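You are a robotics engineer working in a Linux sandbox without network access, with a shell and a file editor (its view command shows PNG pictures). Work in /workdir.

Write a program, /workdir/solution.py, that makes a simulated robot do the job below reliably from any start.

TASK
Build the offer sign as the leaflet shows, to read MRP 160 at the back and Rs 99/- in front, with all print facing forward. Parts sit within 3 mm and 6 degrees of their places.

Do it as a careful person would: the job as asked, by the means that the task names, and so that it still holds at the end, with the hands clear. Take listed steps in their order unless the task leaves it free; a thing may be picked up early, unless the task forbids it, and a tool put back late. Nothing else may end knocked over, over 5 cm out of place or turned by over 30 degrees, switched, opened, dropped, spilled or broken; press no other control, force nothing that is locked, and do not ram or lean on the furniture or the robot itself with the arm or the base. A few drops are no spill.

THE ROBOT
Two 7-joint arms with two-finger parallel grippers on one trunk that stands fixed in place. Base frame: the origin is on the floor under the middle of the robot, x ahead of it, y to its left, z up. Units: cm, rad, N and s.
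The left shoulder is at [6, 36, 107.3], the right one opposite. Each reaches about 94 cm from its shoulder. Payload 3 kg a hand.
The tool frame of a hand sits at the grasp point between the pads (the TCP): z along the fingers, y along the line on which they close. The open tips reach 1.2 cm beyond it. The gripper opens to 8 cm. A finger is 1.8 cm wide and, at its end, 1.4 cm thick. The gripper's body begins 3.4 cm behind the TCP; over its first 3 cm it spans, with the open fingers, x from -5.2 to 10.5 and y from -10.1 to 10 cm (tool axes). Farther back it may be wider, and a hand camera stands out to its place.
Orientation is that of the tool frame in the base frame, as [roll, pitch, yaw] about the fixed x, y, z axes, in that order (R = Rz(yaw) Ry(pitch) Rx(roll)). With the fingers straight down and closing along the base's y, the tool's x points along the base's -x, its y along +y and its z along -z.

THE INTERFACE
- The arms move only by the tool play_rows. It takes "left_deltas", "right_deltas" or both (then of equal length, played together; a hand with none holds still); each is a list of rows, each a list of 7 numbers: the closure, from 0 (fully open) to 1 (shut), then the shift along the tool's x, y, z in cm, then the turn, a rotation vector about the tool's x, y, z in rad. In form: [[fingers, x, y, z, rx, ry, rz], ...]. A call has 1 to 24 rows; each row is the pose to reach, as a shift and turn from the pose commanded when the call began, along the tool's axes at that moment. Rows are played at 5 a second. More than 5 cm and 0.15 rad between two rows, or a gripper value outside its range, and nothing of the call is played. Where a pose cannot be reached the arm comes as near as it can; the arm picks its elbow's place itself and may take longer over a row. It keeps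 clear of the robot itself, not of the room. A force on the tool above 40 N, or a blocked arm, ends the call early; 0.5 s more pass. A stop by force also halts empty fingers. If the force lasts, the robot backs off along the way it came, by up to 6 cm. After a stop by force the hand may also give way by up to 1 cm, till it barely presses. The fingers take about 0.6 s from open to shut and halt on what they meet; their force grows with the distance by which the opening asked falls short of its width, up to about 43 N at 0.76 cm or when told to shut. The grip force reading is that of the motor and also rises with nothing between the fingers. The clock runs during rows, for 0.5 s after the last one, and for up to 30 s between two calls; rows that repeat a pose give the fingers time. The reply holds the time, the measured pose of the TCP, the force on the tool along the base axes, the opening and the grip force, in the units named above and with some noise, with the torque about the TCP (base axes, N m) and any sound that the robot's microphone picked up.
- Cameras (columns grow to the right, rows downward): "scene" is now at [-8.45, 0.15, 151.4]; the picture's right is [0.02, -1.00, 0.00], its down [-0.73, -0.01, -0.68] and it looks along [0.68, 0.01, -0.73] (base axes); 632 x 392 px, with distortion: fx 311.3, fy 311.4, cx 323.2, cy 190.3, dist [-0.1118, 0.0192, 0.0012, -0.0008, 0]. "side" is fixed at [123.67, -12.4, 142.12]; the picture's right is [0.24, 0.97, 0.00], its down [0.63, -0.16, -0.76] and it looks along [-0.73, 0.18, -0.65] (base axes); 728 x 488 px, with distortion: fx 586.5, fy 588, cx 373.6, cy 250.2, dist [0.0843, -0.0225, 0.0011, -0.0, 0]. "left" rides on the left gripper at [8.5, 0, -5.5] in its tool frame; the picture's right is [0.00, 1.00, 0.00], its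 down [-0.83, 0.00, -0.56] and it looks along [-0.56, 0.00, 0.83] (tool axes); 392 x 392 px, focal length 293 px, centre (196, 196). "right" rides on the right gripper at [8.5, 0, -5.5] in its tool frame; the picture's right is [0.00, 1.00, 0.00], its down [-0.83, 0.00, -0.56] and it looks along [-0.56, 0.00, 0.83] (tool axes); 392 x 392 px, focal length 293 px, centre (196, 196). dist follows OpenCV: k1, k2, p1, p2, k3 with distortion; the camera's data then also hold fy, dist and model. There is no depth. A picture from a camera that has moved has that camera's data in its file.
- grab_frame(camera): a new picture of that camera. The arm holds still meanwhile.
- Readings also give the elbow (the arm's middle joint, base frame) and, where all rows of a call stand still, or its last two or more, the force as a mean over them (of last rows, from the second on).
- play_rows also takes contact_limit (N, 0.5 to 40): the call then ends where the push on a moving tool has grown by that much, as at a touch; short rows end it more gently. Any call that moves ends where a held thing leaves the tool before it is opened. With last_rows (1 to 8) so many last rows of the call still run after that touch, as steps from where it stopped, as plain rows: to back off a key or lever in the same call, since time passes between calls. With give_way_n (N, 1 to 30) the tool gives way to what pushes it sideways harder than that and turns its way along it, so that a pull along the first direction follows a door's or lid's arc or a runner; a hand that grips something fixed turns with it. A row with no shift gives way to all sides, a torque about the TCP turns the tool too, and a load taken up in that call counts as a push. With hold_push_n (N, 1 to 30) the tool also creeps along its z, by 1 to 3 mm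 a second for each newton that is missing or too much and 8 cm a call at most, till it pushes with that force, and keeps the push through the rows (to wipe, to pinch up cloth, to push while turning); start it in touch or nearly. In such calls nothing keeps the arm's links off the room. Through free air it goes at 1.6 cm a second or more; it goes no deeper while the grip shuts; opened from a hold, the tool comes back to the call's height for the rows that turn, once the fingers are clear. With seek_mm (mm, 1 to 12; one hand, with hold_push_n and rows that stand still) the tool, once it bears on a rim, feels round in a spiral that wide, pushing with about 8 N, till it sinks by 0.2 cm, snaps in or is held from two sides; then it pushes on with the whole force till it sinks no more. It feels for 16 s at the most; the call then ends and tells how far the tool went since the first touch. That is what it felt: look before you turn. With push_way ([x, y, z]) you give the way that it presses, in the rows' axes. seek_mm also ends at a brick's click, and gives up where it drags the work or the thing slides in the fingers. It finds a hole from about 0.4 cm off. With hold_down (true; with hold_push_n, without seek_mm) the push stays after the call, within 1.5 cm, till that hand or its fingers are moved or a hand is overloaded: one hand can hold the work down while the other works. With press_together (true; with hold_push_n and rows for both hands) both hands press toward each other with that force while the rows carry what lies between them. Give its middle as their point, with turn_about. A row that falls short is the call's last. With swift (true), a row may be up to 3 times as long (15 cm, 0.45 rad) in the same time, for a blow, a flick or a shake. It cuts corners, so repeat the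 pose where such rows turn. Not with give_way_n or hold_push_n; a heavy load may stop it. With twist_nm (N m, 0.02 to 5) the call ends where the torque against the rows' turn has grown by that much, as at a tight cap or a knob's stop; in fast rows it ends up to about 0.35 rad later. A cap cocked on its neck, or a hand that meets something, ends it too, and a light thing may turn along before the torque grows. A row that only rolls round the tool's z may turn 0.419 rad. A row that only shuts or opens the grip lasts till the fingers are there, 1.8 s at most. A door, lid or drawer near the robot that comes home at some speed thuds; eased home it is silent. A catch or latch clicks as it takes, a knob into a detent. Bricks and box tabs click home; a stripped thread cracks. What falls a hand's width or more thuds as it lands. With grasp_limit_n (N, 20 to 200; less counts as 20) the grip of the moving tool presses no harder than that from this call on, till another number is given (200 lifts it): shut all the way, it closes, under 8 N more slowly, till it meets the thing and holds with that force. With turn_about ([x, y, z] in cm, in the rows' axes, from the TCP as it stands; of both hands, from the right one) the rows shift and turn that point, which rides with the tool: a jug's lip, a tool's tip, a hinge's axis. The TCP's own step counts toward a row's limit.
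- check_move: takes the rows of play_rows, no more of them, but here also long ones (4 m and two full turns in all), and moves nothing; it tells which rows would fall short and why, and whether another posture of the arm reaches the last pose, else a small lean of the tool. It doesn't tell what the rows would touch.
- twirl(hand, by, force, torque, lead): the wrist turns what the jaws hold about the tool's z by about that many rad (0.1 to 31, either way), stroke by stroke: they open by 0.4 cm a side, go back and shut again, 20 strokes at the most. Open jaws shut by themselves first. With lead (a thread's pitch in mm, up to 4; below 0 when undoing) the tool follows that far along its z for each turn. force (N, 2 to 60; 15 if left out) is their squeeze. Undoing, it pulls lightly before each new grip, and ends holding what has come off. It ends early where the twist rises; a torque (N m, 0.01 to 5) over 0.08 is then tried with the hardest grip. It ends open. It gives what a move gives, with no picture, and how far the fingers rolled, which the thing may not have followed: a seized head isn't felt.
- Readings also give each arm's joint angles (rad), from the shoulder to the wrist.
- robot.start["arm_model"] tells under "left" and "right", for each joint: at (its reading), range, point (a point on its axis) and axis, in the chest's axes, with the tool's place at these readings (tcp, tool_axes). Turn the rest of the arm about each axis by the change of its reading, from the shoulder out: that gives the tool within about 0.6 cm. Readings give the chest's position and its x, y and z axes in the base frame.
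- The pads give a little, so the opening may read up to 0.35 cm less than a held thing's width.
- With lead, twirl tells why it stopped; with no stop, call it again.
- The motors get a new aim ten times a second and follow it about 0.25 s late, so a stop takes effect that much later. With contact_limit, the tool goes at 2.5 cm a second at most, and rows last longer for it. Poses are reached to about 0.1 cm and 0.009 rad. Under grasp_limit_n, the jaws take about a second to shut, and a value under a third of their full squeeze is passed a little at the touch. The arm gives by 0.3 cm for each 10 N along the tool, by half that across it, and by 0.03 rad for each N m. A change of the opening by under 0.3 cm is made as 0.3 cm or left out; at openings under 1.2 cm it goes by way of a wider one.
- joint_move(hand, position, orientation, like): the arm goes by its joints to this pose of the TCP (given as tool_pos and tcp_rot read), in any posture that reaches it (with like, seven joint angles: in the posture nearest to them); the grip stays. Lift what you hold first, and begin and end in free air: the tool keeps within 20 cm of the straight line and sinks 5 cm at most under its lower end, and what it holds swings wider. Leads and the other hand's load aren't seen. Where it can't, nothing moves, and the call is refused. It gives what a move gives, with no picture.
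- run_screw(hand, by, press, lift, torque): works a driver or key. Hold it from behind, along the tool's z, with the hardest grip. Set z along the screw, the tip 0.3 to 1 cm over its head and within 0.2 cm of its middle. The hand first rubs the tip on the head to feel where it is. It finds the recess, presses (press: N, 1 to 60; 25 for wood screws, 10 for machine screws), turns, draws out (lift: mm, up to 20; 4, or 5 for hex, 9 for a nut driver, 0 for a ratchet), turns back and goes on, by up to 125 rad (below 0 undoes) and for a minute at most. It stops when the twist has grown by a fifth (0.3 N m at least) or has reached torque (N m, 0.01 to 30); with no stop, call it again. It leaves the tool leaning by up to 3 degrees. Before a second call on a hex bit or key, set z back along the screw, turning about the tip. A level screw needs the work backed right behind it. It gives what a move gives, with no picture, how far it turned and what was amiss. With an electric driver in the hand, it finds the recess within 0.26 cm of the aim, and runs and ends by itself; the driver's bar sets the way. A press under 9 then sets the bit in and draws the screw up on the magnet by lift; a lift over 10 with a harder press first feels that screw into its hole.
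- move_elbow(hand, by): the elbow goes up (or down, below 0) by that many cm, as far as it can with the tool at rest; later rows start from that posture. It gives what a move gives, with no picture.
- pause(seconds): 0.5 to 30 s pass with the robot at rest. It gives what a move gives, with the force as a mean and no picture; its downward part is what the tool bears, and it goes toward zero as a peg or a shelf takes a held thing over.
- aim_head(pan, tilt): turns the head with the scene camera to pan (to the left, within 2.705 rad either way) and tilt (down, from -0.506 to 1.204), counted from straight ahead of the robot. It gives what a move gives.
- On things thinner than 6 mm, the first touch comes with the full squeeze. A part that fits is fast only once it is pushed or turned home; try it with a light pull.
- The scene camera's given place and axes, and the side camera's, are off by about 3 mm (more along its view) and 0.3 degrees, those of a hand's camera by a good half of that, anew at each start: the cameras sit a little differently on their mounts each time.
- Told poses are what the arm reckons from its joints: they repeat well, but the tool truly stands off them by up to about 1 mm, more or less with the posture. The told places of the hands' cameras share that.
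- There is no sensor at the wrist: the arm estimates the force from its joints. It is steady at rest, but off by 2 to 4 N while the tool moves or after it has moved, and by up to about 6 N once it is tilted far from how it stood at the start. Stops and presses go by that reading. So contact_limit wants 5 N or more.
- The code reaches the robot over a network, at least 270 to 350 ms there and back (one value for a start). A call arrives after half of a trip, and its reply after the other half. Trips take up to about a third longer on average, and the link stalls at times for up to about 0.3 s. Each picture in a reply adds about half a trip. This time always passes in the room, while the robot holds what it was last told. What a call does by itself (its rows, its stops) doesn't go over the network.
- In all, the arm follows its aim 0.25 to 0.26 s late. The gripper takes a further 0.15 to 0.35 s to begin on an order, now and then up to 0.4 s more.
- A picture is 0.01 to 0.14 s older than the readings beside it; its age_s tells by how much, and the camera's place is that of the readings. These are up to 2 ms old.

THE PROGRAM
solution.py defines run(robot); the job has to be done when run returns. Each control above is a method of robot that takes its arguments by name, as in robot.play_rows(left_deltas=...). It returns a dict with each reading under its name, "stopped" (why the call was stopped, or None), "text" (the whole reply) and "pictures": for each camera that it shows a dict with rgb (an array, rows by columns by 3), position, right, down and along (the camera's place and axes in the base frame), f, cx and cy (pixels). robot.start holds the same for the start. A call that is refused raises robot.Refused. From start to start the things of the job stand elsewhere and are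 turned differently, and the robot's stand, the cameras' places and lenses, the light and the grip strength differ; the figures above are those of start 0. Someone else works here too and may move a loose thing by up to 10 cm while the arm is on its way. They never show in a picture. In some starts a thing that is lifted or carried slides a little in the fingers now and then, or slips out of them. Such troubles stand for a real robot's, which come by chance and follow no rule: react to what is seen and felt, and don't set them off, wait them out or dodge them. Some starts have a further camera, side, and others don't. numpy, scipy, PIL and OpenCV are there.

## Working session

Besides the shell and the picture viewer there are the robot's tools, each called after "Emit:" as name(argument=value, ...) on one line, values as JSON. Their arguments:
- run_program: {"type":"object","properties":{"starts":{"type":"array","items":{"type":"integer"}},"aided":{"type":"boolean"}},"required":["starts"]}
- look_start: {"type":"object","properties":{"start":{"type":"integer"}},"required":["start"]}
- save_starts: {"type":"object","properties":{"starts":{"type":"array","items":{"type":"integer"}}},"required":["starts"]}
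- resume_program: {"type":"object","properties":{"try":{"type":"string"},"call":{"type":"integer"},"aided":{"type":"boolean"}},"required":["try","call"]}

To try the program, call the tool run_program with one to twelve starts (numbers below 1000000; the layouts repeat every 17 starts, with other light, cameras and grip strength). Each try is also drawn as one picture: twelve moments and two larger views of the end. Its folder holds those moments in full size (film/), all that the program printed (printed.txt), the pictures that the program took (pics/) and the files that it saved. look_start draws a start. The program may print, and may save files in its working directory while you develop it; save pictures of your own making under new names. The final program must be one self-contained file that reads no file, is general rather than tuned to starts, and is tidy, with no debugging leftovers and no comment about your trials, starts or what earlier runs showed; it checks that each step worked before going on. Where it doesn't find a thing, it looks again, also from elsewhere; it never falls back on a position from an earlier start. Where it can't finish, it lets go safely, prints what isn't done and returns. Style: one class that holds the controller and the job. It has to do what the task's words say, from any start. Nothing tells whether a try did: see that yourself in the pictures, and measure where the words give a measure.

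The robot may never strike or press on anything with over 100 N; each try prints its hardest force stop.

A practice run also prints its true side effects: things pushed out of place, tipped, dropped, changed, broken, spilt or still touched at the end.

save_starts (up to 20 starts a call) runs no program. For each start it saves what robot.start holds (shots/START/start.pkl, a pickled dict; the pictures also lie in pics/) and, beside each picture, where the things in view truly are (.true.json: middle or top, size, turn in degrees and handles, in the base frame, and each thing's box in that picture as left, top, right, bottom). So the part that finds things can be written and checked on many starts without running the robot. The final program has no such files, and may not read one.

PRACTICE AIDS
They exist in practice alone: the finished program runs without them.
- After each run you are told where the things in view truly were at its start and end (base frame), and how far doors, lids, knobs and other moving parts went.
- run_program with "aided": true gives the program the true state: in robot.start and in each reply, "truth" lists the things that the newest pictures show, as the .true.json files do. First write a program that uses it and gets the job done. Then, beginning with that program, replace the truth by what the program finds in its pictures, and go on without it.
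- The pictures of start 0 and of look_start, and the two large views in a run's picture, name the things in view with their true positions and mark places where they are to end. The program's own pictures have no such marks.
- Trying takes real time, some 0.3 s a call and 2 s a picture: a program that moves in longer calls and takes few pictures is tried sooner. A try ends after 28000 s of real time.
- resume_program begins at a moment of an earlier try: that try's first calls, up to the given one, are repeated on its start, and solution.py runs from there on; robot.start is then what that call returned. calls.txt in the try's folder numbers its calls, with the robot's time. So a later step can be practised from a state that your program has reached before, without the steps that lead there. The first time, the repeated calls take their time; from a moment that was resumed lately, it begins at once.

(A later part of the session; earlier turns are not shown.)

```bash
cd /workdir && cat src/g_hand.py
```

```text
    # Handling

    def confirm(self, part, earlier=()):
        """Look at a part and fit its pose; unless hidden, it has to be about where it was. Returns the pictures."""
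        seen, others, pictures = altered(part), self.boxes_but(part), [*earlier, self.look(self.hand)]
        if not earlier:
            self.pose_in(pictures[-1], self.base)
        quality = align(seen, pictures[-1:], others, leeway(part))
        if quality < (0.4 if part.kind == "post" else 0.5):
            trace("confirm", seen, quality, part.pose)
            if in_sight(part, pictures[-1:], others) < 12:
                return pictures
            raise RuntimeError(f"the {name_of(part)} is not where it should be")
        if earlier:
            align(seen, pictures, others, np.maximum(leeway(part), (0, 0, 0.15, 0, 0, 0)))
        trace("confirm", seen, quality, part.pose)
        part.pose = seen.pose
        return pictures

    def finger_room(self, pose, width, part):
        """The widest useful opening that the neighbours leave at this pose."""
        gap = swept_gaps(pose[None], finger_boxes(width), self.boxes_but(part))[0]
        return min(width + float(np.clip(2 * (gap - 0.4), 0.5, 1.4)), 8.0)

    def pick(self, move):
        """Take hold of a part and lift it clear; returns the hold as it turned out."""
        hand, part = move.hand, move.part
        opening = self.finger_room(part.pose @ move.approach, move.room, part)
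        back = way_back(part, part.pose @ move.approach)
        self.travel(hand, shifted(part.pose @ move.approach, HOVER * back), opening)
        pictures = self.confirm(part)
        self.line(hand, shifted(part.pose @ move.approach, 2.0 * back), 1.0, contact_limit=8)
        pictures = self.confirm(part, pictures)
        goal = part.pose @ move.approach
        if swept_gaps(goal[None], finger_boxes(opening), [self.table_box()])[0] < 0.5:
            self.touch(hand, shifted(goal, -0.6 * UP), 0.3, 6)
            self.rise(hand, 0.15)
        else:
            self.line(hand, goal, 1.0, contact_limit=8)
        found = inverse(self.confirm(part, pictures)[-1].tool) @ part.pose
        square, width = between_pads(part, found)
        if move.room > width + 0.1:
            self.narrow(hand, width + 0.6)
        self.set_opening(hand, 0.0)
        if not width - 0.45 < self.opening(hand) < min(move.room, width + 1.0) + 0.3:
            raise RuntimeError(f"the fingers missed the {name_of(part)}")
        self.held = SimpleNamespace(part=part, pose=square, grasped=square, width=self.opening(hand), stuck=False)
        self.rise(hand, 3.5 if part.kind == "post" and part.pose[2, 2] > 0.7 else 1.3)
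        cocked = [blend(found, square, share) for share in (0.0, 0.5)] if self.opening(hand) > width + 0.05 else []
        shoved = [shifted(square, (x, 0, z))
                  for x, z in ((0, 0), (-0.5, 0), (0.5, 0), (-1, 0), (1, 0), (0, 0.5), (0, 1))]
        self.measure_hold([(square, (0.1, 0.12, 0.08, 0.015, 0.02, 0.015), 0.0)]
                          + [(pose, (0.15, 0.15, 0.15, 0.07, 0.05, 0.07), 0.3) for pose in cocked]
                          + [(pose, (0.2, 0.15, 0.25, 0.02, 0.08, 0.02), 1.0) for pose in shoved])
        self.held.grasped = self.held.pose
        return self.hold()

    def hold(self):
        """The present grasp, as the plans take it."""
        return SimpleNamespace(part=self.held.part, hand=self.hand, grasp=inverse(self.held.pose),
                               width=self.held.width + 0.1, slot=None, cost=0.0)

    def measure_hold(self, guesses):
        """Look at the held part and fit its pose in the hand from guesses of (pose, spread, doubt).

        A doubted guess has to explain clearly more of the outline than the others."""
        picture, held = self.look(self.hand), self.held
        tool, others, fits = picture.tool, self.boxes_but(held.part), []
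        for pose, spread, doubt in guesses:
            seen = altered(held.part, pose=tool @ pose)
            quality = align(seen, [picture], others, spread, tool)
            merit = quality - doubt * (0.1 + 3 / (in_sight(seen, [picture], others) + 1))
            if merit > (0.65 if doubt else 0.45) and point_gaps(carry(tool, 0.35 * UP), boxes_of([seen]))[0] < 0.8:
                fits.append((merit, inverse(tool) @ seen.pose))
                if merit > 0.88:
                    break
        trace("hold", altered(held.part, pose=tool @ max(fits, key=lambda fit: fit[0], default=(0, held.pose))[1]), [fit[0] for fit in fits], tool @ held.pose)
        if fits:
            held.pose = max(fits, key=lambda fit: fit[0])[1]
        return picture

    def check_hold(self, doubt=1.0):
        """See whether the held part has slid down or swung in the fingers; returns the picture."""
        held, down = self.held, unit(-self.tool(self.hand)[2, :3] * (1, 0, 1))
        guesses = [(pose, (0.04, 0.015, 0.05, 0.002, 0.008, 0.002), 0.0) for pose in (held.pose, held.grasped)]
        guesses += [(between_pads(held.part, held.pose)[0], (0.1, 0.1, 0.1, 0.015, 0.02, 0.015), 0.7 * doubt)]
        for slide, swing in itertools.product((0.0, 0.45, 0.9, 1.35), (0.0, -0.09, 0.09, -0.18, 0.18)):
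            pose = frame(turn=(0, swing, 0)) @ shifted(held.grasped, slide * down)
            spread = (0.06, 0.03, 0.2, 0.005, 0.04 if swing else 0.015, 0.005)
            guesses.append((pose, spread, doubt * (0.6 + 0.4 * slide + 3 * abs(swing))))
        return self.measure_hold(guesses)

    def insert(self, move):
        """Steer the held part over its place by sight and lower it in as far as the hand has room."""
        hand, slot = move.hand, move.slot
        place = inverse(slot.owner.pose) @ move.goal
        for attempt in range(4):
            for _ in range(2):
                picture = self.check_hold(0.6 if attempt else 1.0)
                home = self.pose_in(picture, slot.owner, slot.pose[:3, 3]) @ place @ inverse(self.held.pose)
                self.line(hand, shifted(home, (slot.depth + 0.5) * UP), 1.0, contact_limit=10)
            shorts = np.arange(-0.1, slot.depth - 0.3, 0.1)
            poses = np.array([shifted(move.goal, short * UP) for short in shorts]) @ inverse(self.held.pose)
            clear = swept_gaps(poses, HAND_BOXES + finger_boxes(self.held.width), self.boxes_but(move.part)) > 0.1
            if not clear.any():
                raise RuntimeError(f"no room for the hand at the place of the {name_of(slot)}")
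            goal = shifted(home, shorts[clear.argmax()] * UP)
            if self.touch(hand, goal, 0.3, 10) > 0.3 and (slot.kind != "post" or attempt > 1):
                trace("blocked", self.tool(hand)[:3, 3] - home[:3, 3])
                self.play(hand, [self.aims[hand]] * 3, hold_push_n=8, seek_mm=3, push_way=(-home[2, :3]).tolist())
            trace("inserted", self.tool(hand)[:3, 3] - home[:3, 3], shorts[clear.argmax()])
            if self.tool(hand)[2, 3] < max(goal[2, 3] + 0.3, home[2, 3] + slot.depth / 2):
                return
            self.rise(hand, home[2, 3] + slot.depth + 1.0 - self.aims[hand][2, 3])
        raise RuntimeError(f"the {name_of(slot)} does not go in")

    def lower(self, move):
        """Lower the held part till it bears on the table, or as far as the hand's body has room."""
        self.check_hold()
        goal = move.goal @ inverse(self.held.pose)
        self.line(move.hand, shifted(goal, 1.0 * UP), 1.0, contact_limit=10)
        room = swept_gaps(goal[None], HAND_BOXES, [self.table_box()])[0]
        self.touch(move.hand, shifted(goal, max(-0.3, 0.2 - room) * UP), 0.3, 7)

    def release(self, hand):
        """Open the fingers and draw the hand straight up."""
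        part, self.held = self.held and self.held.part, None
        self.set_opening(hand, self.finger_room(self.tool(hand), self.opening(hand), part))
        self.rise(hand, min(HOVER, self.table + 25 - self.tool(hand)[2, 3]))

    def put(self, move):
        """Bring the held part to the goal of the move, let go and see that it stands there."""
        hand, part, slot = move.hand, move.part, move.slot
        self.travel(hand, over_goal(move) @ inverse(self.held.pose))
        if slot is None:
            self.lower(move)
            part.pose = move.goal
            self.release(hand)
            self.confirm(part)
            return
        self.insert(move)
        slot.part, part.pose = part, home_of(slot)
        self.release(hand)
        picture = self.look(hand)
        owner = self.pose_in(picture, slot.owner, slot.pose[:3, 3])
        if in_sight(part, [picture], self.boxes_but(part)) > 15 and not self.sits(slot, part, [picture], owner):
            raise RuntimeError(f"the {name_of(slot)} does not sit in its place")
        if slot.owner is self.base:
            self.move_base(owner)

    def slide(self, move):
        """Slide a lying part along, with the shut finger tips on it or behind it."""
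        hand, part = move.hand, move.part
        self.travel(hand, shifted(part.pose @ move.approach, HOVER * UP), SHUT)
        self.confirm(part)
        self.line(hand, shifted(part.pose @ move.approach, 1.2 * UP), 1.0, contact_limit=8)
        self.touch(hand, shifted(part.pose @ move.approach, -0.6 * move.bearing * UP), 0.2, 6)
        self.line(hand, shifted(self.aims[hand], -0.15 * move.bearing * UP))
        self.touch(hand, shifted(self.aims[hand], move.goal[:3, 3] - part.pose[:3, 3]), 0.4, 15)
        self.rise(hand, HOVER)
        part.pose = move.goal
        self.confirm(part)

    def carry_out(self, move):
        """Make a move; if the part lies otherwise in the fingers than planned, choose its goal anew."""
        trace("move", move)
        self.moves += 1
        if not move.slot and move.part.pose[2, 2] < 0.9:
            move.part.left += (move.part.pose,)
        self.shifted.add(name_of(move.part))
        if move.grasp is None:
            self.slide(move)
            return
        self.failed.append((move.hand, move.part.pose @ move.approach))
        hold = self.pick(move)
        if not (is_near(hold.grasp, move.grasp, 0.5, 0.08) and self.workable(altered(move, grasp=hold.grasp))):
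            move = move.slot and self.best_move([hold], move.slot) or self.aside([hold])
            if move is None:
                raise RuntimeError(f"the {name_of(hold.part)} lies badly in the fingers")
            trace("move", move)
        self.put(move)
        self.failed.pop()
        if move.part.colour and not move.part.label:
            move.part.evidence = 0 * move.part.evidence
            self.read_closely()

    def free_hand(self):
        """After a setback: set down what the hand holds, and draw the hand back."""
        if self.held:
            move = None if self.held.stuck else self.aside([self.hold()])
            self.held.stuck = True
            if move:
                self.put(move)
            else:
                self.let_go()
        elif self.hand:
            self.release(self.hand)

    def let_go(self):
        """Lower what the hand holds straight down till it bears on something, and let go of it."""
        here = self.aims[self.hand]
        self.touch(self.hand, shifted(here, (self.table + 1 - here[2, 3]) * UP), 1.0, 7)
        self.release(self.hand)

    # Building

    def assemble(self):
        """Take what the sign would shut in out of its way, then fill the places in the leaflet's order."""
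        for _ in self.slots:
            move = self.early_move()
            if move is None:
                break
            self.carry_out(move)
        for slot in self.slots:
            for _ in range(8):
                if not slot.part:
                    self.carry_out(self.next_move(slot))
            if not slot.part:
                raise RuntimeError(f"the {name_of(slot)} does not get to its place")

    def way_home(self, item, stand):
        """The next move that brings a spare thing back to its stand, if that is known, or else upright; or None."""
        boxes = self.boxes_but(item)
        holds = self.holds(item, boxes) or self.holds(item, boxes, SKEWED)
        goals = [shifted(stand, shift) for shift in (0 * UP, *(2 * spokes(8)))] if stand is not None else []
        goals = [goal for goal in goals if swept_gaps(goal[None], item.shape.boxes, boxes)[0] > 0.3]
        moves = self.pair(holds, goals[:1], boxes, 0.2, 40) or self.pair(holds, goals, boxes, 0.2, 40)
        move = self.first_workable(moves)
        if move or item.pose[2, 2] > 0.9:
            return move
        return self.aside(holds) or self.sliding_out(item)

    def restore_spares(self):
        """Put what was moved aside or knocked over, and is no part of the sign, back where it stood."""
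        for item in self.spares():
            for _ in range(4):
                stand = self.stands.get(name_of(item))
                if item.pose[2, 2] > 0.9 and (stand is None or is_near(item.pose, stand, 3.0, 0.3)):
                    break
                move = self.way_home(item, stand)
                if move is None:
                    print(f"The {name_of(item)} cannot be put back.")
                    break
                self.carry_out(move)

    def work(self):
        """Work till a look from all sides finds nothing left to do. After a setback look anew, from other places."""
        idle = 0
        for offset in OFFSETS * 6:
            moves = self.moves
            try:
                self.free_hand()
                self.survey(offset)
                self.assemble()
                self.restore_spares()
                if self.moves == moves:
                    return
            except (RuntimeError, ValueError, self.robot.Refused) as setback:
                print(f"Setback: {setback}.")
                trace("setback", setback)
            idle = idle + 1 if self.moves == moves else 0
            if idle > len(OFFSETS):
                return

    def build(self):
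        """Do the job, bring the hands clear and tell how it stands."""
        self.work()
        try:
            if self.held:
                self.let_go()
            if self.hand:
                self.travel(self.hand, PARKS[self.hand], 8.0)
        except (RuntimeError, ValueError, self.robot.Refused) as setback:
            print(f"The arm is not back at rest: {setback}.")
        missing = [name_of(slot) for slot in self.slots if not slot.part]
        print(f"Not in place: {', '.join(missing)}." if missing else "The sign is built.")


def run(robot):
    SignBuilder(robot).build()
```

```bash
cd /workdir && cat src/a_geom.py src/b_shapes.py src/d_arm.py
```

```text
"""Builds the offer sign: MRP 160 in the back row, Rs 99/- in front, then the two posts and the header.

The hands' cameras find and read the parts. Each move is planned against boxes around all known things, steered by
sight and checked afterwards. After a setback the robot looks at the whole table again and goes on from what it sees.
Lengths are in cm and angles in rad, in the base frame.
"""
import itertools
from collections import Counter
from types import SimpleNamespace

import cv2
import numpy as np
from scipy import ndimage
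from scipy.spatial.transform import Rotation

HANDS = ("left", "right")
UP = np.array([0.0, 0.0, 1.0])
CORNERS = np.array(list(itertools.product((-1, 1), repeat=3)))


# Geometry: poses are 4 x 4 matrices, boxes are pairs of a pose and half sizes


def altered(item, **changes):
    return SimpleNamespace(**{**vars(item), **changes})


def grid(xs, ys, zs):
    return np.array(list(itertools.product(xs, ys, zs)))


def round_turn(step):
    """Angles all the way round, so many degrees apart."""
    return np.radians(np.arange(0, 360, step))


def frame(position=(0.0, 0.0, 0.0), turn=(0.0, 0.0, 0.0)):
    """Homogeneous pose from a position and a rotation vector."""
    pose = np.eye(4)
    pose[:3, :3] = cv2.Rodrigues(np.asarray(turn, float))[0]
    pose[:3, 3] = position
    return pose


def upright(x, y, z, yaw):
    return frame((x, y, z), (0.0, 0.0, yaw))


def inverse(pose):
    result = np.eye(4)
    result[:3, :3] = pose[:3, :3].T
    result[:3, 3] = -pose[:3, :3].T @ pose[:3, 3]
    return result


def carry(pose, points):
    return np.asarray(points, float) @ pose[:3, :3].T + pose[:3, 3]


def shifted(pose, shift):
    result = pose.copy()
    result[:3, 3] += shift
    return result


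def turn_of(matrix):
    return Rotation.from_matrix(matrix[..., :3, :3]).as_rotvec()


def yaw_of(pose):
    return float(np.arctan2(pose[1, 0], pose[0, 0]))


def length(vector):
    return np.linalg.norm(vector, axis=-1)


def unit(vector):
    return vector / np.maximum(length(vector), 1e-9)[..., None]


def apart(first, second):
    """Distance and angle between two poses."""
    return float(length(first[:3, 3] - second[:3, 3])), float(length(turn_of(inverse(first) @ second)))


def is_near(first, second, distance, angle):
    return length(first[:3, 3] - second[:3, 3]) < distance and apart(first, second)[1] < angle


def blend(first, second, share):
    step = inverse(first) @ second
    return first @ frame(step[:3, 3] * share, turn_of(step) * share)


def span(low, high):
    """Box between two corners, as (pose, half sizes)."""
    low, high = np.asarray(low, float), np.asarray(high, float)
    return frame((low + high) / 2), np.abs(high - low) / 2


def box_gaps(poses_a, halves_a, poses_b, halves_b):
    """Lower bound of the distance between pairs of boxes, by separating axes; below 0 they overlap."""
    turn = np.einsum("nki,nkj->nij", poses_a[:, :3, :3], poses_b[:, :3, :3])
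    offset = np.einsum("nki,nk->ni", poses_a[:, :3, :3], poses_b[:, :3, 3] - poses_a[:, :3, 3])
    size = np.abs(turn)
    along_a = np.abs(offset) - halves_a - np.einsum("nij,nj->ni", size, halves_b)
    along_b = np.abs(np.einsum("ni,nij->nj", offset, turn)) - halves_b - np.einsum("nij,ni->nj", size, halves_a)
    one, two = [1, 2, 0], [2, 0, 1]
    crossed = (np.abs(offset[:, two, None] * turn[:, one] - offset[:, one, None] * turn[:, two])
               - halves_a[:, one, None] * size[:, two] - halves_a[:, two, None] * size[:, one]
               - halves_b[:, None, one] * size[:, :, two] - halves_b[:, None, two] * size[:, :, one])
    sine = np.sqrt(np.maximum(1 - turn ** 2, 0))
    crossed = np.where(sine > 0.05, crossed / np.maximum(sine, 0.05), -np.inf)
    return np.maximum(np.maximum(along_a.max(1), along_b.max(1)), crossed.max((1, 2)))


# The things of the job: their edges, boxes and print


def edge_points(points, first, second, radius, crease=1.0):
    """Rows of [axis of the rounding, the normals of both faces, radius, weight where both faces show]."""
    points = np.atleast_2d(points)
    first, second = np.broadcast_to(first, points.shape), np.broadcast_to(second, points.shape)
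    core = points - radius * (first + second) / (1 + (first * second).sum(1, keepdims=True))
    return np.column_stack([core, first, second, np.full(len(points), radius), np.full(len(points), crease)])


def spaced(low, high, spacing):
    return np.linspace(low + 0.3, high - 0.3, max(2, round((high - low) / spacing)))


def box_edges(low, high, radius, spacing):
    rows, axes = [], np.eye(3)
    for along, side_a, side_b in itertools.product(range(3), (-1, 1), (-1, 1)):
        a, b = (along + 1) % 3, (along + 2) % 3
        corner = axes[a] * (high if side_a > 0 else low)[a] + axes[b] * (high if side_b > 0 else low)[b]
        points = corner + np.outer(spaced(low[along], high[along], spacing), axes[along])
        rows.append(edge_points(points, side_a * axes[a], side_b * axes[b], radius, 0.5))
    return np.vstack(rows)


def socket_edges(centre, half):
    rows, axes = [], np.eye(3)
    for across, side in itertools.product((0, 1), (-1, 1)):
        run = spaced(-half[1 - across], half[1 - across], 0.5)
        points = centre + side * half[across] * axes[across] + np.outer(run, axes[1 - across])
        rows.append(edge_points(points, UP, -side * axes[across], 0.1))
    return np.vstack(rows)


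def spokes(count, phase=0.0):
    angles = (np.arange(count) + phase) * 2 * np.pi / count
    return np.column_stack([np.cos(angles), np.sin(angles), np.zeros(count)])


def hole_edges(centre, radius):
    return edge_points(centre + radius * spokes(12), UP, -spokes(12), 0.1)


def base_edges():
    back = box_edges((-10, RISER, -2.9), (10, 5.9, 2.9), 0.0, 0.8)
    front = box_edges((-10, -5.9, -2.9), (10, RISER, -0.9), 0.0, 0.8)
    steps = np.vstack([back, front])
    steps = steps[(np.abs(steps[:, 1] - RISER) > 0.01) | (steps[:, 2] > -0.91)]
    sockets = [socket_edges(np.array([x, y, top]), (1.475, 0.975)) for y, top in ROWS for x in COLUMNS]
    return np.vstack([steps, *sockets, *(hole_edges(np.array([x, HOLE_Y, 2.9]), 0.68) for x in HOLES_X)])


def post_edges():
    """A rod whose ends taper to flat tips."""
    rows = [edge_points(0.6 / np.cos(np.pi / 8) * spokes(8, 0.5) + z * UP, spokes(8), spokes(8, 1), 0.6, 0.0)
            for z in spaced(-4.3, 4.3, 0.7)]
    for end in (-UP, UP):
        taper = unit(0.45 * spokes(24) + 0.24 * end)
        rows += [edge_points(0.36 * spokes(24) + 4.75 * end, end, taper, 0.03, 0.7),
                 edge_points(0.6 * spokes(24) + 4.3 * end, taper, spokes(24), 0.03, 0.0)]
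    return np.vstack(rows)


def board_edges():
    edges = box_edges((-21.1, -15, -0.05), (21.1, 15, 0.05), 0.0, 1.0)
    return np.column_stack([carry(BOARD, edges[:, :3]), edges[:, 3:6] @ BOARD[:3, :3].T,
                            edges[:, 6:9] @ BOARD[:3, :3].T, edges[:, 9:]])


def shape(half, edges, boxes=None):
    half = np.array(half)
    return SimpleNamespace(half=half, boxes=boxes or [span(-half, half)], edges=edges)


# The base, about its middle: y and top of the back and the front row, x of the sockets, the post holes.
ROWS = ((0.45, 2.9), (-4.15, -0.9))
COLUMNS = (-6.6, -2.2, 2.2, 6.6)
RISER, HOLE_Y, HOLES_X = -1.15, 4.25, (-7.0, 7.0)
# The leaflet's slanted board, about the middle of the leaflet and its foot.
BOARD = frame((0, -2.55, 0.1), (1.07, 0, 0))

SHAPES = {
    "block": shape((1.4, 0.9, 2.3), box_edges((-1.4, -0.9, -2.3), (1.4, 0.9, 2.3), 0.12, 0.4)),
    "post": shape((0.6, 0.6, 4.75), post_edges()),
    "header": shape((10, 1.2, 3.1), box_edges((-10, -1.2, -3.1), (10, 1.2, 3.1), 0.05, 0.5)),
    "holder": shape((2, 4.2, 1.5), np.vstack([box_edges((-2, -4.2, -1.5), (2, 4.2, 1.5), 0.0, 0.5),
                                              *(hole_edges(np.array([0, y, 1.5]), 0.75) for y in (-2.4, 2.4))])),
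    "base": shape((10, 5.9, 2.9), base_edges(),
                  [span((-10, RISER, -2.9), (10, 5.9, 2.9)), span((-10, -5.9, -2.9), (10, RISER, -0.9))]),
    "leaflet": shape((21, 9.65, 13.25), board_edges(),
                     [(BOARD, np.array([21, 15.0, 0.5])), span((-21, -9.65, -13.25), (21, 9.65, -12.75))]),
}

# Print as strokes (x1, z1, x2, z2, width) on the front face, about the part's middle.
BARS = {"a": (-0.65, 1.78, 0.65, 1.78), "b": (0.65, 1.78, 0.65, 0.52), "c": (0.65, 0.52, 0.65, -0.74),
        "d": (-0.65, -0.74, 0.65, -0.74), "e": (-0.65, -0.74, -0.65, 0.52), "f": (-0.65, 0.52, -0.65, 1.78),
        "g": (-0.65, 0.52, 0.65, 0.52)}
PRINTS = {digit: [(*BARS[bar], 0.3) for bar in bars]
          for digit, bars in (("0", "abcdef"), ("5", "afgcd"), ("6", "afgcde"), ("8", "abcdefg"), ("9", "abcdfg"))}
PRINTS.update({
    "1": [(0, 1.78, 0, -0.74, 0.3)],
    "/-": [(-0.85, -0.7, -0.07, 1.72, 0.3), (0.28, 0.35, 0.95, 0.35, 0.3)],
    "MRP": [(-0.5, 0.55, 0.5, 0.55, 1.2)],
    "Rs": [(-0.45, 0.0, -0.45, 1.0, 0.75), (0.5, -0.1, 0.5, 0.5, 0.6)],
    "BLEACH": [(-7.5, 0.9, -1.5, 0.9, 2.8), (1.5, 1.0, 8.5, 1.0, 0.8), (-10, -2.5, 10, -2.5, 2.0)],
})
LABELS = {("block", "red"): ("MRP",), ("block", "green"): ("Rs",), ("block", "white"): ("0", "1", "6", "8"),
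          ("block", "yellow"): ("5", "9", "/-"), ("header", "green"): ("BLEACH",)}
HALF_TURNS = [frame(turn=np.pi * axis) for axis in (np.zeros(3), *np.eye(3))]


def thing(kind, pose, colour=None):
    return SimpleNamespace(kind=kind, pose=pose, colour=colour, shape=SHAPES[kind],
                           label="post" if kind == "post" else None, left=(),
                           evidence=np.zeros((len(HALF_TURNS), len(LABELS.get((kind, colour), ())))))


def boxes_of(things):
    return [(item.pose @ pose, half) for item in things for pose, half in item.shape.boxes]


# The hand and the arm

CAMERA_PLACE, CAMERA_DIP = np.array([8.5, 0.0, -5.5]), np.radians(55.8)
CAMERA_MOUNT = frame(CAMERA_PLACE, (0, CAMERA_DIP - np.pi / 2, 0)) @ frame(turn=np.pi / 2 * UP)
CAMERA_AXIS = CAMERA_MOUNT[:3, 2]
# The gripper's body, its camera and the wrist, in the tool frame.
HAND_BOXES = [span((-2.7, -10.1, -11.5), (2.7, 10.1, -3.4)), span((-5.2, -1.7, -8.3), (-2.7, 1.7, -4.3)),
              span((7.3, -2.1, -8.5), (10.7, 2.1, -4.8)), span((2.7, -2.1, -10.0), (8.0, 2.1, -6.3)),
              span((-5.5, -9.0, -17.0), (5.5, 9.0, -11.5)), span((-5.0, -5.0, -28.0), (5.0, 5.0, -17.0))]
LINK_RADIUS = 6.5
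# The attitudes in which a part can rest, and the pitches with which the fingers may take it.
STANDING = [np.eye(4)]
LYING = [frame(turn=np.pi / 2 * np.array(axis)) for axis in ((0, 1, 0), (0, -1, 0), (1, 0, 0), (-1, 0, 0))]
RESTS = STANDING + LYING + [HALF_TURNS[1]]
PITCHES = {pitch: frame(turn=(0, np.radians(pitch), 0)) for pitch in range(-40, 61, 10)}
# How open pads may stand off a part: by a roll and a yaw in degrees, and by a share of their travel.
SQUARE = [(0, 0, 0)]
SKEWED = [*itertools.product((-20, -10, 0, 10, 20), (-20, 0, 20), [0]),
          *itertools.product([0], (-60, -45, -30, -15, 15, 30, 45, 60), [0]),
          *itertools.product([0], (-45, -30, -15, 0, 15, 30, 45), (-1, -0.5, 0.5, 1))]


def finger_boxes(opening):
    """Both fingers in the tool frame: the pad, the slanted neck and the root."""
    boxes = []
    for side in (-1, 1):
        inner = opening / 2
        neck = frame((0, side * (inner + 1.62), -1.4), (side * 0.55, 0, 0))
        boxes += [span((-0.9, side * inner, -0.5), (0.9, side * (inner + 1.4), 1.2)),
                  (neck, np.array([1.0, 0.35, 1.05])),
                  span((-1.05, side * (inner + 1.3), -3.4), (1.05, side * (inner + 2.55), -2.1))]
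    return boxes


def pointing(position, yaw, pitch=0.0):
    """Tool pose with the fingers down, the camera towards yaw, and pitched about the line of closing."""
    return upright(*position, yaw) @ frame(turn=(np.pi, 0, 0)) @ frame(turn=(0, pitch, 0))


def viewing(eye, azimuth, dip):
    """Tool pose that puts the hand's camera at the eye, looking along the azimuth and down by the dip."""
    pose = pointing((0, 0, 0), azimuth + np.pi, dip - CAMERA_DIP)
    return shifted(pose, eye - pose[:3, :3] @ CAMERA_PLACE)


def forward(model, joints):
    """Tool poses, and each joint's point and axis, for rows of joint angles."""
    turn, shift = np.tile(np.eye(3), (len(joints), 1, 1)), np.tile(model.chest, (len(joints), 1))
    points, axes = [], []
    for point, axis, angles in zip(model.points, model.axes, (joints - model.at).T[:, :, None, None]):
        points.append(turn @ point + shift)
        axes.append(turn @ axis)
        cross = np.cross(np.eye(3), axis)
        turn = turn @ (np.eye(3) + np.sin(angles) * cross + (1 - np.cos(angles)) * (cross @ cross))
        shift = points[-1] - turn @ point
    poses = np.tile(np.eye(4), (len(joints), 1, 1))
    poses[:, :3, :3], poses[:, :3, 3] = turn @ model.tool[:3, :3], turn @ model.tool[:3, 3] + shift
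    return poses, np.stack(points, 1), np.stack(axes, 1)


def postures(model, poses, margin=0.18):
    """Joint angles with the elbow up for these tool poses, and their strain: infinite where out of reach."""
    way = poses[:, :3, 3] - model.chest - model.points[0]
    joints = np.tile([0.0, 0.3, 0.0, 2.0, 0.0, 0.9, 0.0], (len(poses), 1))
    joints[:, 0] = model.axes[0, 2] * np.arctan2(way[:, 1], way[:, 0])
    now, _, axes = forward(model, joints)
    joints[:, 6] = np.arctan2((np.cross(now[:, :3, 0], poses[:, :3, 0]) * axes[:, 6]).sum(1),
                              (now[:, :3, 0] * poses[:, :3, 0]).sum(1))
    free = [0, 1, 3, 4, 5, 6]
    for _ in range(16):
        now, points, axes = forward(model, joints)
        error = np.hstack([(poses - now)[:, :3, 3] / 30, turn_of(poses[:, :3, :3] @ now[:, :3, :3].transpose(0, 2, 1))])
        slopes = np.concatenate([np.cross(axes, now[:, None, :3, 3] - points) / 30, axes], 2)[:, free]
        step = np.linalg.solve(slopes @ slopes.transpose(0, 2, 1) + 1e-3 * np.eye(6), slopes @ error[..., None])[..., 0]
        joints[:, free] += step / np.maximum(1, np.abs(step).max(1, keepdims=True) / 0.4)
        joints[:, 3] = np.maximum(joints[:, 3], 0.52 + margin / 3)
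    low, high = model.limits.T
    middle = (low[6] + high[6]) / 2
    joints[:, 6] = (joints[:, 6] - middle + np.pi) % (2 * np.pi) + middle - np.pi
    spare = np.minimum(np.minimum(joints - low, high - joints).min(1), joints[:, 5])
    strain = 4 * np.maximum(0.5 - spare, 0) + 2 * np.maximum(0.9 - joints[:, 3], 0)
    return joints, np.where((length(error) < 0.003) & (spare > margin), strain, np.inf)


def link_points(model, joints):
    """Middles of the spheres that cover the arm from the elbow to the wrist."""
    points = forward(model, joints)[1]
    return points[:, 3, None] + np.linspace(0, 1, 7)[:, None] * (points[:, 4] - points[:, 3])[:, None]


def point_gaps(points, boxes):
    """Distance from each point to each box, along a new last axis."""
    poses, halves = (np.array(column) for column in zip(*boxes))
    local = np.einsum("...kj,kji->...ki", points[..., None, :] - poses[:, :3, 3], poses[:, :3, :3])
    return length(np.maximum(np.abs(local) - halves, 0))


def swept_gaps(poses, moving, fixed, enough=2.5):
    """For each pose, the least gap between the boxes that it carries and the fixed boxes."""
    carried = poses[:, None] @ np.array([pose for pose, _ in moving])
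    halves, (places, sizes) = np.array([half for _, half in moving]), (np.array(column) for column in zip(*fixed))
    row, box, other = np.nonzero(point_gaps(carried[..., :3, 3], fixed) < length(halves)[:, None] + enough)
    gaps = np.full(len(poses), float(enough))
    if len(row):
        np.minimum.at(gaps, row, box_gaps(carried[row, box], halves[box], places[other], sizes[other]))
    return gaps


def lean_and_yaw(pose):
    """An attitude as the lean of the fingers from straight down, and the yaw before that lean."""
    axis = np.cross(-UP, pose[:3, 2])
    lean = unit(axis) * np.arctan2(length(axis), -pose[2, 2])
    return lean, yaw_of(frame(turn=-lean) @ pose)


def sweep(first, last, yaw_change, step):
    """Poses on the straight line after the first pose, with this change of yaw on the way."""
    (lean, yaw), end_lean = lean_and_yaw(first), lean_and_yaw(last)[0]
    way = last[:3, 3] - first[:3, 3]
    count = int(np.ceil(max(length(way) / step, (abs(yaw_change) + length(end_lean - lean)) / 0.13, 1e-3)))
    return [frame(first[:3, 3] + share * way, lean + share * (end_lean - lean))
            @ pointing((0, 0, 0), yaw + share * yaw_change) for share in np.arange(1, count + 1) / count]


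def straight(first, last, step):
    distance, angle = apart(first, last)
    count = int(np.ceil(max(distance / step, angle / 0.13, 1e-3)))
    return [blend(first, last, share) for share in np.arange(1, count + 1) / count]


def grasps_of(part, skews):
    """Ways to hold a part where it rests: the tool's pose in the part's frame and the room between the pads,
    both before they close (approach, room) and once they have squared the part (grasp, width)."""
    half, axes = part.shape.half, part.pose[:3, :3].T
    if part.kind == "post":
        level = spokes(24) if abs(axes[2, 2]) > 0.8 else unit(np.cross(UP, axes[2])) * np.array([[1], [-1]])
        lines = [(unit(line - (line @ axes[2]) * axes[2]), 1.2, axes[2]) for line in level]
    else:
        lines = [(side * axes[index], 2 * half[index], axes[index - 1]) for index in range(3) for side in (1, -1)
                 if abs(axes[index, 2]) < 0.6 and half[index] < 3.5]
    grasps = []
    for line, width, axis in lines:
        down = min((side * way for way in (axis, np.cross(line, axis)) for side in (1, -1)), key=lambda way: way[2])
        level = np.eye(4)
        level[:3, :3] = axes @ np.column_stack([np.cross(line, down), line, down])
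        long, _, tall = np.maximum((np.abs(level[:3, :3]) * half[:, None]).max(0), half.min())
        shifts = (((2.6, 0.0), (0.0, 0.6), (long - 1.5, 3.0), (1.5 - long, 3.0)) if long > 8 else
                  ((0.0, 0.0), (long - 1.0, 0.6), (1.0 - long, 0.6)) if long > 2 else ((0.0, 0.0),))
        depths = (1.5, 0.9, 0.3) if tall > 3 else (0.9, 0.45, 0.0) if tall > 0.8 else (-0.2, -0.45)
        for skew, (shift, price), depth in itertools.product(skews, shifts, depths):
            roll, yaw = np.radians(skew[:2])
            room = width / np.cos(yaw) + 2.0 * abs(np.tan(yaw)) + 2.4 * abs(roll)
            if room > 6.8 or abs(yaw) > 0.6 and long < 3 * width or skew[2] and tall > 1.5:
                continue
            aside, square = skew[2] * (7.0 - room) / 2, level @ frame((shift, 0, depth - tall))
            skewed = square @ frame(turn=yaw * UP) @ frame((0, aside, 0), (roll, 0, 0))
            cost = depths[0] - depth + price + 0.4 * width + 10 * abs(roll) + 5 * abs(yaw) + 0.5 * abs(aside)
            room = round(room + 2 * abs(aside), 2)
            grasps += [SimpleNamespace(approach=skewed @ pose, room=room, grasp=square @ pose, width=width,
                                       cost=cost + (pitch / 20) ** 2 + abs(pitch) / 30)
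                       for pitch, pose in PITCHES.items()]
    return grasps


def slides_of(part):
    """Ways to slide a lying part with the shut finger tips: their poses, the direction, and whether they bear on it."""
    axes, half, centre = part.pose[:3, :3], part.shape.half, part.pose[:3, 3]
    long = axes[:, np.argmax(half * (np.abs(axes[2]) < 0.5))]
    yaw, top, pitches = np.arctan2(long[1], long[0]), np.abs(axes[2]) @ half, np.radians(range(-40, 41, 10))
    if part.kind != "post":
        poses = [pointing(centre + top * UP, yaw + turn, pitch) @ frame((0.9 * np.sign(pitch), 0, -1.2))
                 for turn in round_turn(15) for pitch in pitches[1:-1]]
        return [(np.array(poses), way, True) for way in spokes(16, 8 * yaw / np.pi)
                if (np.abs(way @ axes) / half).max() * top < 1.8]
    ways, turns = spokes(4, 2 * yaw / np.pi), (-np.pi / 2, np.pi / 2)
    poses = [pointing(centre, yaw + turn, pitch) @ frame((aside, along, -1.8)) for turn in turns
             for pitch in pitches[1:-1] for aside in (0, -0.5, 0.5) for along in (0, -2.5, 2.5, -4, 4)]
    slides = [(np.array(poses), way, True) for way in ways[::2]]
    for way, turn in zip(ways[3::-2], turns):
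        poses = [pointing(centre - 0.8 * way - 0.15 * UP + along * long, yaw + side * turn, -side * pitch)
                 @ frame((-0.9 * side, 0, -1.2))
                 for side in (1, -1) for pitch in pitches[4:] for along in (0, -1.2, 1.2)]
        slides.append((np.array(poses), way, False))
    return slides


def way_back(part, tool):
    """The steepest direction in which open fingers can leave a part."""
    line = tool[:3, 1] if part.kind == "post" else part.pose[:3, np.argmax(np.abs(tool[:3, 1] @ part.pose[:3, :3]))]
    return unit(UP - line[2] * line)


def between_pads(part, pose):
    """A part's pose in the tool frame once the pads have squared it, and its width between them."""
    line = pose[1, :3]
    if part.kind == "post":
        normal, width = unit(line * (1, 1, 0)), 1.2
    else:
        index = np.argmax(np.abs(line))
        normal, width = np.eye(3)[index] * np.sign(line[index]), 2 * part.shape.half[index]
    axis = np.cross(pose[:3, :3] @ normal, (0, 1, 0))
    square = frame(turn=unit(axis) * np.arcsin(length(axis))) @ pose
    square[1, 3] = 0
    return square, width


def rest_of(pose):
    """The attitude of resting on the face that is lowest in this pose."""
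    index = np.argmax(np.abs(pose[2, :3]))
    return min(RESTS, key=lambda rest: -rest[2, index] * pose[2, index])
```

```bash
cd /workdir && cat src/z_dev.py; cat rv.py; cat dbg5.py; cat mk.sh; cat ed.py; cat mc.py; ls runs | tail -30
```

```text
import pickle, time, traceback
DEV = SimpleNamespace(truth={}, log=None, t=0, meta=[], B=None, n=0)
NAMES = {'1': 'one', '6': 'six', '0': 'zero', '8': 'eight', '9': 'nine', '5': 'five', '/-': 'stroke', 'MRP': 'red', 'Rs': 'green word', 'BLEACH': 'header', 'post': 'sign post'}


def say(*args):
    if DEV.log:
        print('%6.1f' % DEV.t, *args, file=DEV.log, flush=True)


def fmt(v, n=2):
    return '[' + ' '.join('%.*f' % (n, x) for x in np.ravel(v)) + ']'


def versus(item):
    name = NAMES.get(item.label) or {'base': 'sign base', 'holder': 'holder', 'leaflet': 'leaflet'}.get(item.kind) or item.colour
    ts = [t for t in DEV.truth if name in t['name'] and (item.kind != 'post' or 'holder' not in t['name'])]
    if not ts:
        return ''
    t = min(ts, key=lambda t: length(np.array(t['centre']) - item.pose[:3, 3]))
    return 'err %s yaw %.1f tilt %.1f/%s' % (fmt(item.pose[:3, 3] - t['centre']), (np.degrees(yaw_of(item.pose)) - t['yaw'] + 180) % 360 - 180, np.degrees(np.arccos(np.clip(item.pose[2, 2], -1, 1))), t['tilt'])


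def change(a, b):
    return fmt(a[:3, 3] - b[:3, 3]) + fmt(np.degrees(turn_of(a @ inverse(b))), 1)


def trace(kind, *a):
    if not DEV.log:
        return
    if kind in ('play', 'joint_move'):
        hand, n, options, st = a
        DEV.t = st['t']
        say('  .', kind, hand[0], n, options or '', fmt(st[hand + '_tool_pos']), 'o%.2f g%.0f' % (st[hand + '_opening'], st[hand + '_grasp_force']), 'F' + fmt(st[hand + '_wrist_force'], 0), 'q' + fmt(st[hand + '_joint angles'], 1), 'e%.0f' % st[hand + '_elbow'][1], (st['stopped'] or '')[:70], st.get('heard') or '')
    elif kind == 'candidate':
        say('  . cand', a[0].kind, a[0].colour, fmt(a[0].pose[:3, 3], 1), 's%.2f q%.2f' % a[1:3])
    elif kind in ('confirm', 'hold', 'base', 'sits'):
        say(' ', kind, a[0].label or '', 'q' + fmt(a[1] if np.size(a[1]) < 4 else [a[1][0], max(a[1]), len(a[1])]), 'moved', change(a[0].pose, a[2]), versus(a[0]))
    elif kind == 'survey':
        B = a[0]
        say('SURVEY table %.2f' % B.table, *(h + change(B.mounts[h], np.eye(4)) for h in HANDS))
        for item in B.things():
            say('   ', item.kind, item.colour or '', item.label, fmt(item.pose[:3, 3], 1), versus(item))
            if item.pose[2, 2] < .99 or not item.label and item.colour: say('ODD', item.kind, item.colour, item.label, fmt(item.pose[:3, 3], 1), 'up' + fmt(item.pose[2, :3]), versus(item).split('yaw')[0])
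        for t in DEV.truth:
            if t['tilt'] > 5 and 'leaflet' not in t['name'] and not any(length(i.pose[:3, 3] - t['centre']) < 0.3 for i in B.parts): say('TRUE', t['name'], t['centre'], t['tilt'])
    elif kind == 'move':
        m = a[0]
        if m.grasp is None:
            return say('MOVE SLIDE', m.part.label, m.hand, fmt(m.goal[:3, 3] - m.part.pose[:3, 3], 1), m.bearing, 'cost %.1f' % m.cost)
        say('MOVE', m.part.label, m.hand, 'to slot' if m.slot else 'to table ' + fmt(m.goal[:3, 3], 1), 'w%.1f/%.1f cost %.1f' % (m.width, getattr(m, 'room', 0), m.cost), 'lean %.0f->%.0f' % tuple(np.degrees(np.arccos(np.clip(-(p @ m.grasp)[2, 2], -1, 1))) for p in (m.part.pose, m.goal)))
    elif kind == 'setback':
        say('SETBACK', a[0], '<-', '/'.join(f.name for f in traceback.extract_tb(a[0].__traceback__)[2:] if f.name not in ('carry_out', 'follow', 'play')))
        snapshot()
    else:
        say(' ', kind, *(fmt(x) if not isinstance(x, str) else x for x in a))


def keep(picture, reply, builder):
    if reply.get('truth'):
        names = {t['name'] for t in reply['truth']}
        DEV.truth = reply['truth'] + [t for t in DEV.truth if t['name'] not in names]
    data = {k: v for k, v in reply['pictures'][picture.camera].items() if k != 'rgb'}
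    held = builder.held and (builder.held.part.kind, builder.held.part.colour, builder.held.pose)
    DEV.meta.append(dict(data, camera=picture.camera, pose=picture.pose, fingers=picture.fingers, truth=reply.get('truth'), held=held, t=DEV.t,
                         tool=picture.tool if picture.camera in HANDS else None, told=builder.tool(picture.camera) if picture.camera in HANDS else None,
                         things=[(i.kind, i.colour, i.label, i.pose) for i in builder.things()]))
    say('  . picture', len(DEV.meta) - 1)
    return picture


def snapshot():
    pickle.dump(DEV.meta, open('meta.pkl', 'wb'))


DROPS = 0
DROP_KINDS = ('block', 'post', 'header')
DROP_CHANCE = 0.3
SKIP = 0
MOVED = ''


class Clumsy(SignBuilder):
    left = None

    fooled = False

    def survey(self, offset):
        super().survey(offset)
        if MOVED and not self.fooled:
            self.fooled, random = True, np.random.default_rng(int(1000 * abs(self.robot.start['right_tool_pos'][0] + self.robot.start['left_tool_pos'][1])))
            kind = random.choice(MOVED.split())
            items = [item for item in self.things() if item.kind == kind or kind == 'holder' and item.kind == 'post']
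            items = [items[random.integers(len(items))]] if kind == 'block' else items
            for _ in range(300):
                angle, centre = random.uniform(0, 7), frame(items[0].pose[:3, 3])
                change = frame(random.uniform(3, 10) * np.array([np.cos(angle), np.sin(angle), 0])) @ centre @ frame(turn=random.normal() * 0.1 * UP) @ inverse(centre)
                boxes = [(change @ pose, half) for pose, half in boxes_of(items)]
                if gap_between(boxes, self.boxes_but(*items)) > 1 and min(map_value(self.inside, carry(pose, CORNERS * half)).min() for pose, half in boxes) > 1:
                    for item in items:
                        item.pose = change @ item.pose
                    say('DROP moved', kind, items[0].label, fmt((change @ centre - centre)[:3, 3], 1))
                    break

    def put(self, move):
        if self.left is None:
            self.left, self.random = DROPS, np.random.default_rng(int(1000 * abs(self.robot.start['right_tool_pos'][0] + self.robot.start['left_tool_pos'][1])))
        if self.left and move.part.kind in DROP_KINDS and self.random.random() < DROP_CHANCE:
            poses = self.way_to(move.hand, over_goal(move) @ inverse(self.held.pose), 0.0)
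            if poses:
                self.left -= 1
                self.follow(move.hand, poses[:1 + int(self.random.random() * len(poses))])
                say('DROP', move.part.label, fmt((self.tool(move.hand) @ self.held.pose)[:3, 3], 1))
                held, self.held = self.held, None
                self.set_opening(move.hand, held.width + 0.5)
                self.held = held
                self.set_opening(move.hand, 0.0)
        super().put(move)


def run(robot):
    DEV.log = open('log.txt', 'w')
    DEV.B = Clumsy(robot)
    DEV.B.slots = DEV.B.slots[SKIP:]
    try:
        DEV.B.build()
    finally:
        snapshot()
        say('END')
# rv.py RUN idx... : view pictures of a run with the model overlaid ; load(run,i)
from data import *
import sys,glob,os
def metas(run):
    d=glob.glob('runs/%s*'%run)[0]; M=pickle.load(open(d+'/meta.pkl','rb'))
    fs=sorted((f for f in glob.glob(d+'/pics/*.png') if not os.path.basename(f).startswith('000')),key=lambda f:int(os.path.basename(f).split('_')[0]))[-len(M):]
    for m,f in zip(M,fs): m['file']=f
    for h in HANDS:
        S=[m for m in M if m['camera']==h and 'told' not in m]
        if S and os.environ.get('FIX'):
            off=np.mean([carry(x['tool'],CAMERA_PLACE)-x['position'] for x in S],0)
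            for m in S: m['tool']=shifted(picture_of(dict(m,rgb=np.zeros((8,8,3))),h).pose,off)@inverse(CAMERA_MOUNT); m['pose']=shifted(m['pose'],off)
    return M
def load(m):
    p=picture_of(dict(m,rgb=cv2.imread(m['file'])[:,:,::-1]),m['camera']); p=without(p,m['fingers'],.1); p.fingers=m['fingers']; p.pose=m['pose']; p.tool=m['tool']; return p
def things(m):
    out=[]
    for k,c,l,T in m['things']:
        t=thing(k,T,c); t.label=l; out.append(t)
    if m['held']: out.append(thing(m['held'][0],m['tool']@m['held'][2],m['held'][1]))
    return out
if __name__=='__main__':
    M=metas(sys.argv[1]); ims=[]
    for a in sys.argv[2:]:
        m=M[int(a.rstrip('n'))]; ims.append(cv2.resize(draw(load(m),[] if a.endswith('n') else [t for t in things(m) if t.kind!='leaflet'],2),(520,520),interpolation=cv2.INTER_AREA))
    n=min(3,len(ims)) if len(ims)!=4 else 2
    while len(ims)%n: ims.append(ims[0]*0)
    save('v/a.png',np.vstack([np.hstack(ims[i:i+n]) for i in range(0,len(ims),n)]))
def builder(run,k,start):
    M=metas(run); m=M[k]; st=pickle.load(open(f'shots/{start%17}/start.pkl','rb')); B=SignBuilder(SimpleNamespace(start=st)); B.state=dict(st); B.table=74.0
    B.inside,B.bare=table_maps([load(x) for x in M[:12]],74.0)
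    for kd,c,l,T in m['things']:
        t=thing(kd,T,c); t.label=l
        if kd in('base','leaflet','holder'): setattr(B,kd,t)
        else: B.parts.append(t)
    for s in B.slots:
        for p in B.parts:
            if length((B.base.pose@s.pose)[:3,3]-p.pose[:3,3])<.4: s.part=p
    B.hand=m['camera']; B.aims[B.hand]=m['tool']
    return B,m
def at(run,t,start):
    M=metas(run); k=[i for i,m in enumerate(M) if m['t']>t][0]
    B,m=builder(run,k,start); B.move_base(B.base.pose); B.table=B.base.pose[2,3]-2.9
    P=[load(x) for x in M[:12]]; i0,b0=table_maps(P,B.table); B.ceiling=fall_map(i0,b0,[t for t in things(M[14]) if t.kind!='leaflet'])
    return B
def top(B,p,extra=(),S=400,R=22):
    im=np.full((S,S,3),235,np.uint8); c=p.pose[:2,3]
    def px(P): return np.round((np.asarray(P)[...,:2]-c)*(1,-1)*S/(2*R)+S/2).astype(np.int32)
    for t in [B.leaflet]+[t for t in B.things() if t is not B.leaflet]:
        for T,h in boxes_of([t])[::-1]:
            col=(255,0,0) if t is p else {'base':(90,90,110),'leaflet':(200,200,255),'holder':(200,150,90),'header':(0,120,0),'post':(0,0,0)}.get(t.kind,(220,200,0))
            hull=cv2.convexHull(px(carry(T,CORNERS*h))); cv2.fillConvexPoly(im,hull,col); cv2.polylines(im,[hull],True,(0,0,0))
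    for T,h in extra: cv2.polylines(im,[cv2.convexHull(px(carry(T,CORNERS*h)))],True,(255,0,255))
    return im
from plan1 import *
import json,glob
B=setup(81%17)
for s in B.slots[:7]:
    p=[p for p in B.loose() if p.label==s.label][0]; p.pose=home_of(s); s.part=p
p=[p for p in B.loose() if p.label=='/-'][0]
d='runs/033_start81/pics/'; P=[]
for n in '297_left 302_left 313_right 316_right 320_right 323_right 326_right 310_right'.split():
    im=cv2.imread(d+n+'.png'); j=json.load(open(d+n+'.json')); P.append(picture_of(dict(j,rgb=im[:,:,::-1]),n.split('_')[1]))
p.pose=frame((58.6,-3.7,77.1),(0,0,yaw_of(B.base.pose)))@frame(turn=(0,1.05,0))
print(align(p,P,B.boxes_but(p),(.2,.2,.2,.1,.1,.1)),fmt(p.pose[:3,3]),fmt(np.degrees(turn_of(inverse(B.base.pose)@p.pose))), gap_between(boxes_of([p]),B.boxes_but(p)))
pickle.dump(p.pose,open('p81.pkl','wb'))
boxes=B.boxes_but(p); own=boxes_of([p])
for skews in (SQUARE,SKEWED):
    G=grasps_of(p,skews); print(len(G),len(B.holds(p,boxes,skews)))
    if skews is SQUARE:
      for room in sorted({g.room for g in G}):
        some=[g for g in G if g.room==room]; poses=p.pose@np.array([g.approach for g in some])
        f=swept_gaps(poses,finger_boxes(room+.5),boxes+[B.table_box()]); h=swept_gaps(poses,HAND_BOXES,boxes+[B.table_box()])-.1
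        o=np.minimum(swept_gaps(poses,HAND_BOXES,own)-.3,swept_gaps(poses,finger_boxes(room+1),own)-.1)
        for k in np.argsort(-np.minimum(np.minimum(f,h),o))[:8]: print(room,fmt(poses[k,:3,3]),fmt(poses[k,:3,2]),'f%.2f h%.2f o%.2f'%(f[k],h[k],o[k]))
#!/bin/bash
# mk.sh DROPS KINDS CHANCE SKIP : dev solution with injected drops
python build.py sol && sed -i "s/^DROPS = 0/DROPS = ${1:-0}/; s/^DROP_KINDS = .*/DROP_KINDS = '${2:-block post header}'.split()/; s/^DROP_CHANCE = .*/DROP_CHANCE = ${3:-0.3}/; s/^SKIP = 0/SKIP = ${4:-0}/; s/^MOVED = .*/MOVED = '${5:-}'/" solution.py
def sub(path, old, new, count=1):
    s=open(path).read(); assert s.count(old)>=1, (path, old); open(path,'w').write(s.replace(old,new) if count==0 else s.replace(old,new,count))
def between(path, a, b, new):
    s=open(path).read(); i=s.index(a); j=s.index(b,i) if b else len(s); open(path,'w').write(s[:i]+new+s[j:])
A,S,V,D,J,P,H=['src/'+n+'.py' for n in 'a_geom b_shapes c_vision d_arm e_job f_plan g_hand'.split()]
# mc.py KIND n seed: random fallen poses near the carry paths; which can be held / brought on
from plan1 import *
import lib
kind,n,seed=sys.argv[1],int(sys.argv[2]),int(sys.argv[3]); deep=len(sys.argv)>4
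rng=np.random.default_rng(seed); cache={}; tot={}
import copy,os
FAILED=[]
def case():
    while True:
        i=int(rng.integers(17))
        if i not in cache: cache[i]=setup(i)
        B=copy.copy(cache[i]); B.parts=[altered(p) for p in B.parts]; B.slots=[altered(s) for s in B.slots]
        k=int(rng.integers(int(os.environ.get('K',8)))) if kind=='block' else 8+int(rng.integers(2)) if kind=='post' else 10
        for s in B.slots[:k]:
            p=[p for p in B.loose() if p.label==s.label][0]; p.pose=home_of(s); s.part=p
        s=B.slots[k]; p=[p for p in B.loose() if p.label==s.label][0]
        for _ in range(20):
            xy=p.pose[:2,3]+rng.random()*(home_of(s)[:2,3]-p.pose[:2,3])+rng.normal(size=2)*3
            rest=LYING[0] if kind=='post' else RESTS[rng.choice(eval(os.environ.get('R','[3,4,3,4,3,4,1,2,5]')))] if kind=='block' else RESTS[rng.choice([3,4])]
            T=upright(*xy,74+np.abs(rest[2,:3])@p.shape.half,rng.random()*6.28)@rest
            if gap_between(boxes_of([altered(p,pose=T)]),B.boxes_but(p))>0.02 and map_value(B.inside,T[:3,3])>1.5: p.pose=T; return i,B,s,p
if __name__=='__main__':
  for _ in range(n):
    i,B,s,p=case(); t=time.time()
    if deep:
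        r=''; twin=[q for q in B.loose() if q is not p and q.label==p.label]
        if twin: s.part=twin[0]; twin[0].pose=home_of(s); s=[x for x in B.slots if not x.part][0]
        lab=p.label; p.label=lab if kind!='block' or p.pose[2,1]<.5 else None; r='r%d:'%[k for k in range(6) if RESTS[k] is rest_of(p.pose)][0]
        try:
            for _ in range(10):
                if s.part: break
                m=B.next_move(s); m.part.left+=(m.part.pose,)*int(not m.slot and m.part.pose[2,2]<.9); r+=' '+desc(m,m.slot is s)+('' if m.slot is s else 'H' if m.slot else 'r%d'%[k for k in range(6) if RESTS[k] is rest_of(m.goal)][0]); m.part.pose=m.goal; p.label=lab if p.label or p.pose[2,1]<.5 else None; B.hand=m.hand; B.aims[m.hand]=shifted(m.goal@(m.approach if m.grasp is None else m.grasp),HOVER*UP)
                if m.slot is s: s.part=m.part
        except RuntimeError as e: r+=' FAIL'
        tot[bool(s.part)]=tot.get(bool(s.part),0)+1
        if not s.part: FAILED.append((i,[(t.kind,t.colour,t.label,t.pose) for t in B.things()],p.pose)); pickle.dump(FAILED,open('failed_%s%d.pkl'%(kind,seed),'wb'))
        print(i,'ok ' if s.part else 'BAD',r,'t%.0f'%(time.time()-t),flush=True)
    else:
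        r='square' if B.holds(p,B.boxes_but(p)) else 'skew' if B.holds(p,B.boxes_but(p),SKEWED) else 'none'
        tot[r]=tot.get(r,0)+1
  print(kind,tot)
029_start112
030_start103
030_start105
030_start107
030_start109
030_start111
031_start105
031_start107
031_start113
031_start114
031_start115
031_start116
032_start114
032_start117
032_start118
032_start119
033_start70
033_start71
033_start72
033_start73
033_start74
033_start75
033_start76
033_start77
033_start78
033_start79
033_start80
033_start81
034_start75
034_start80
```

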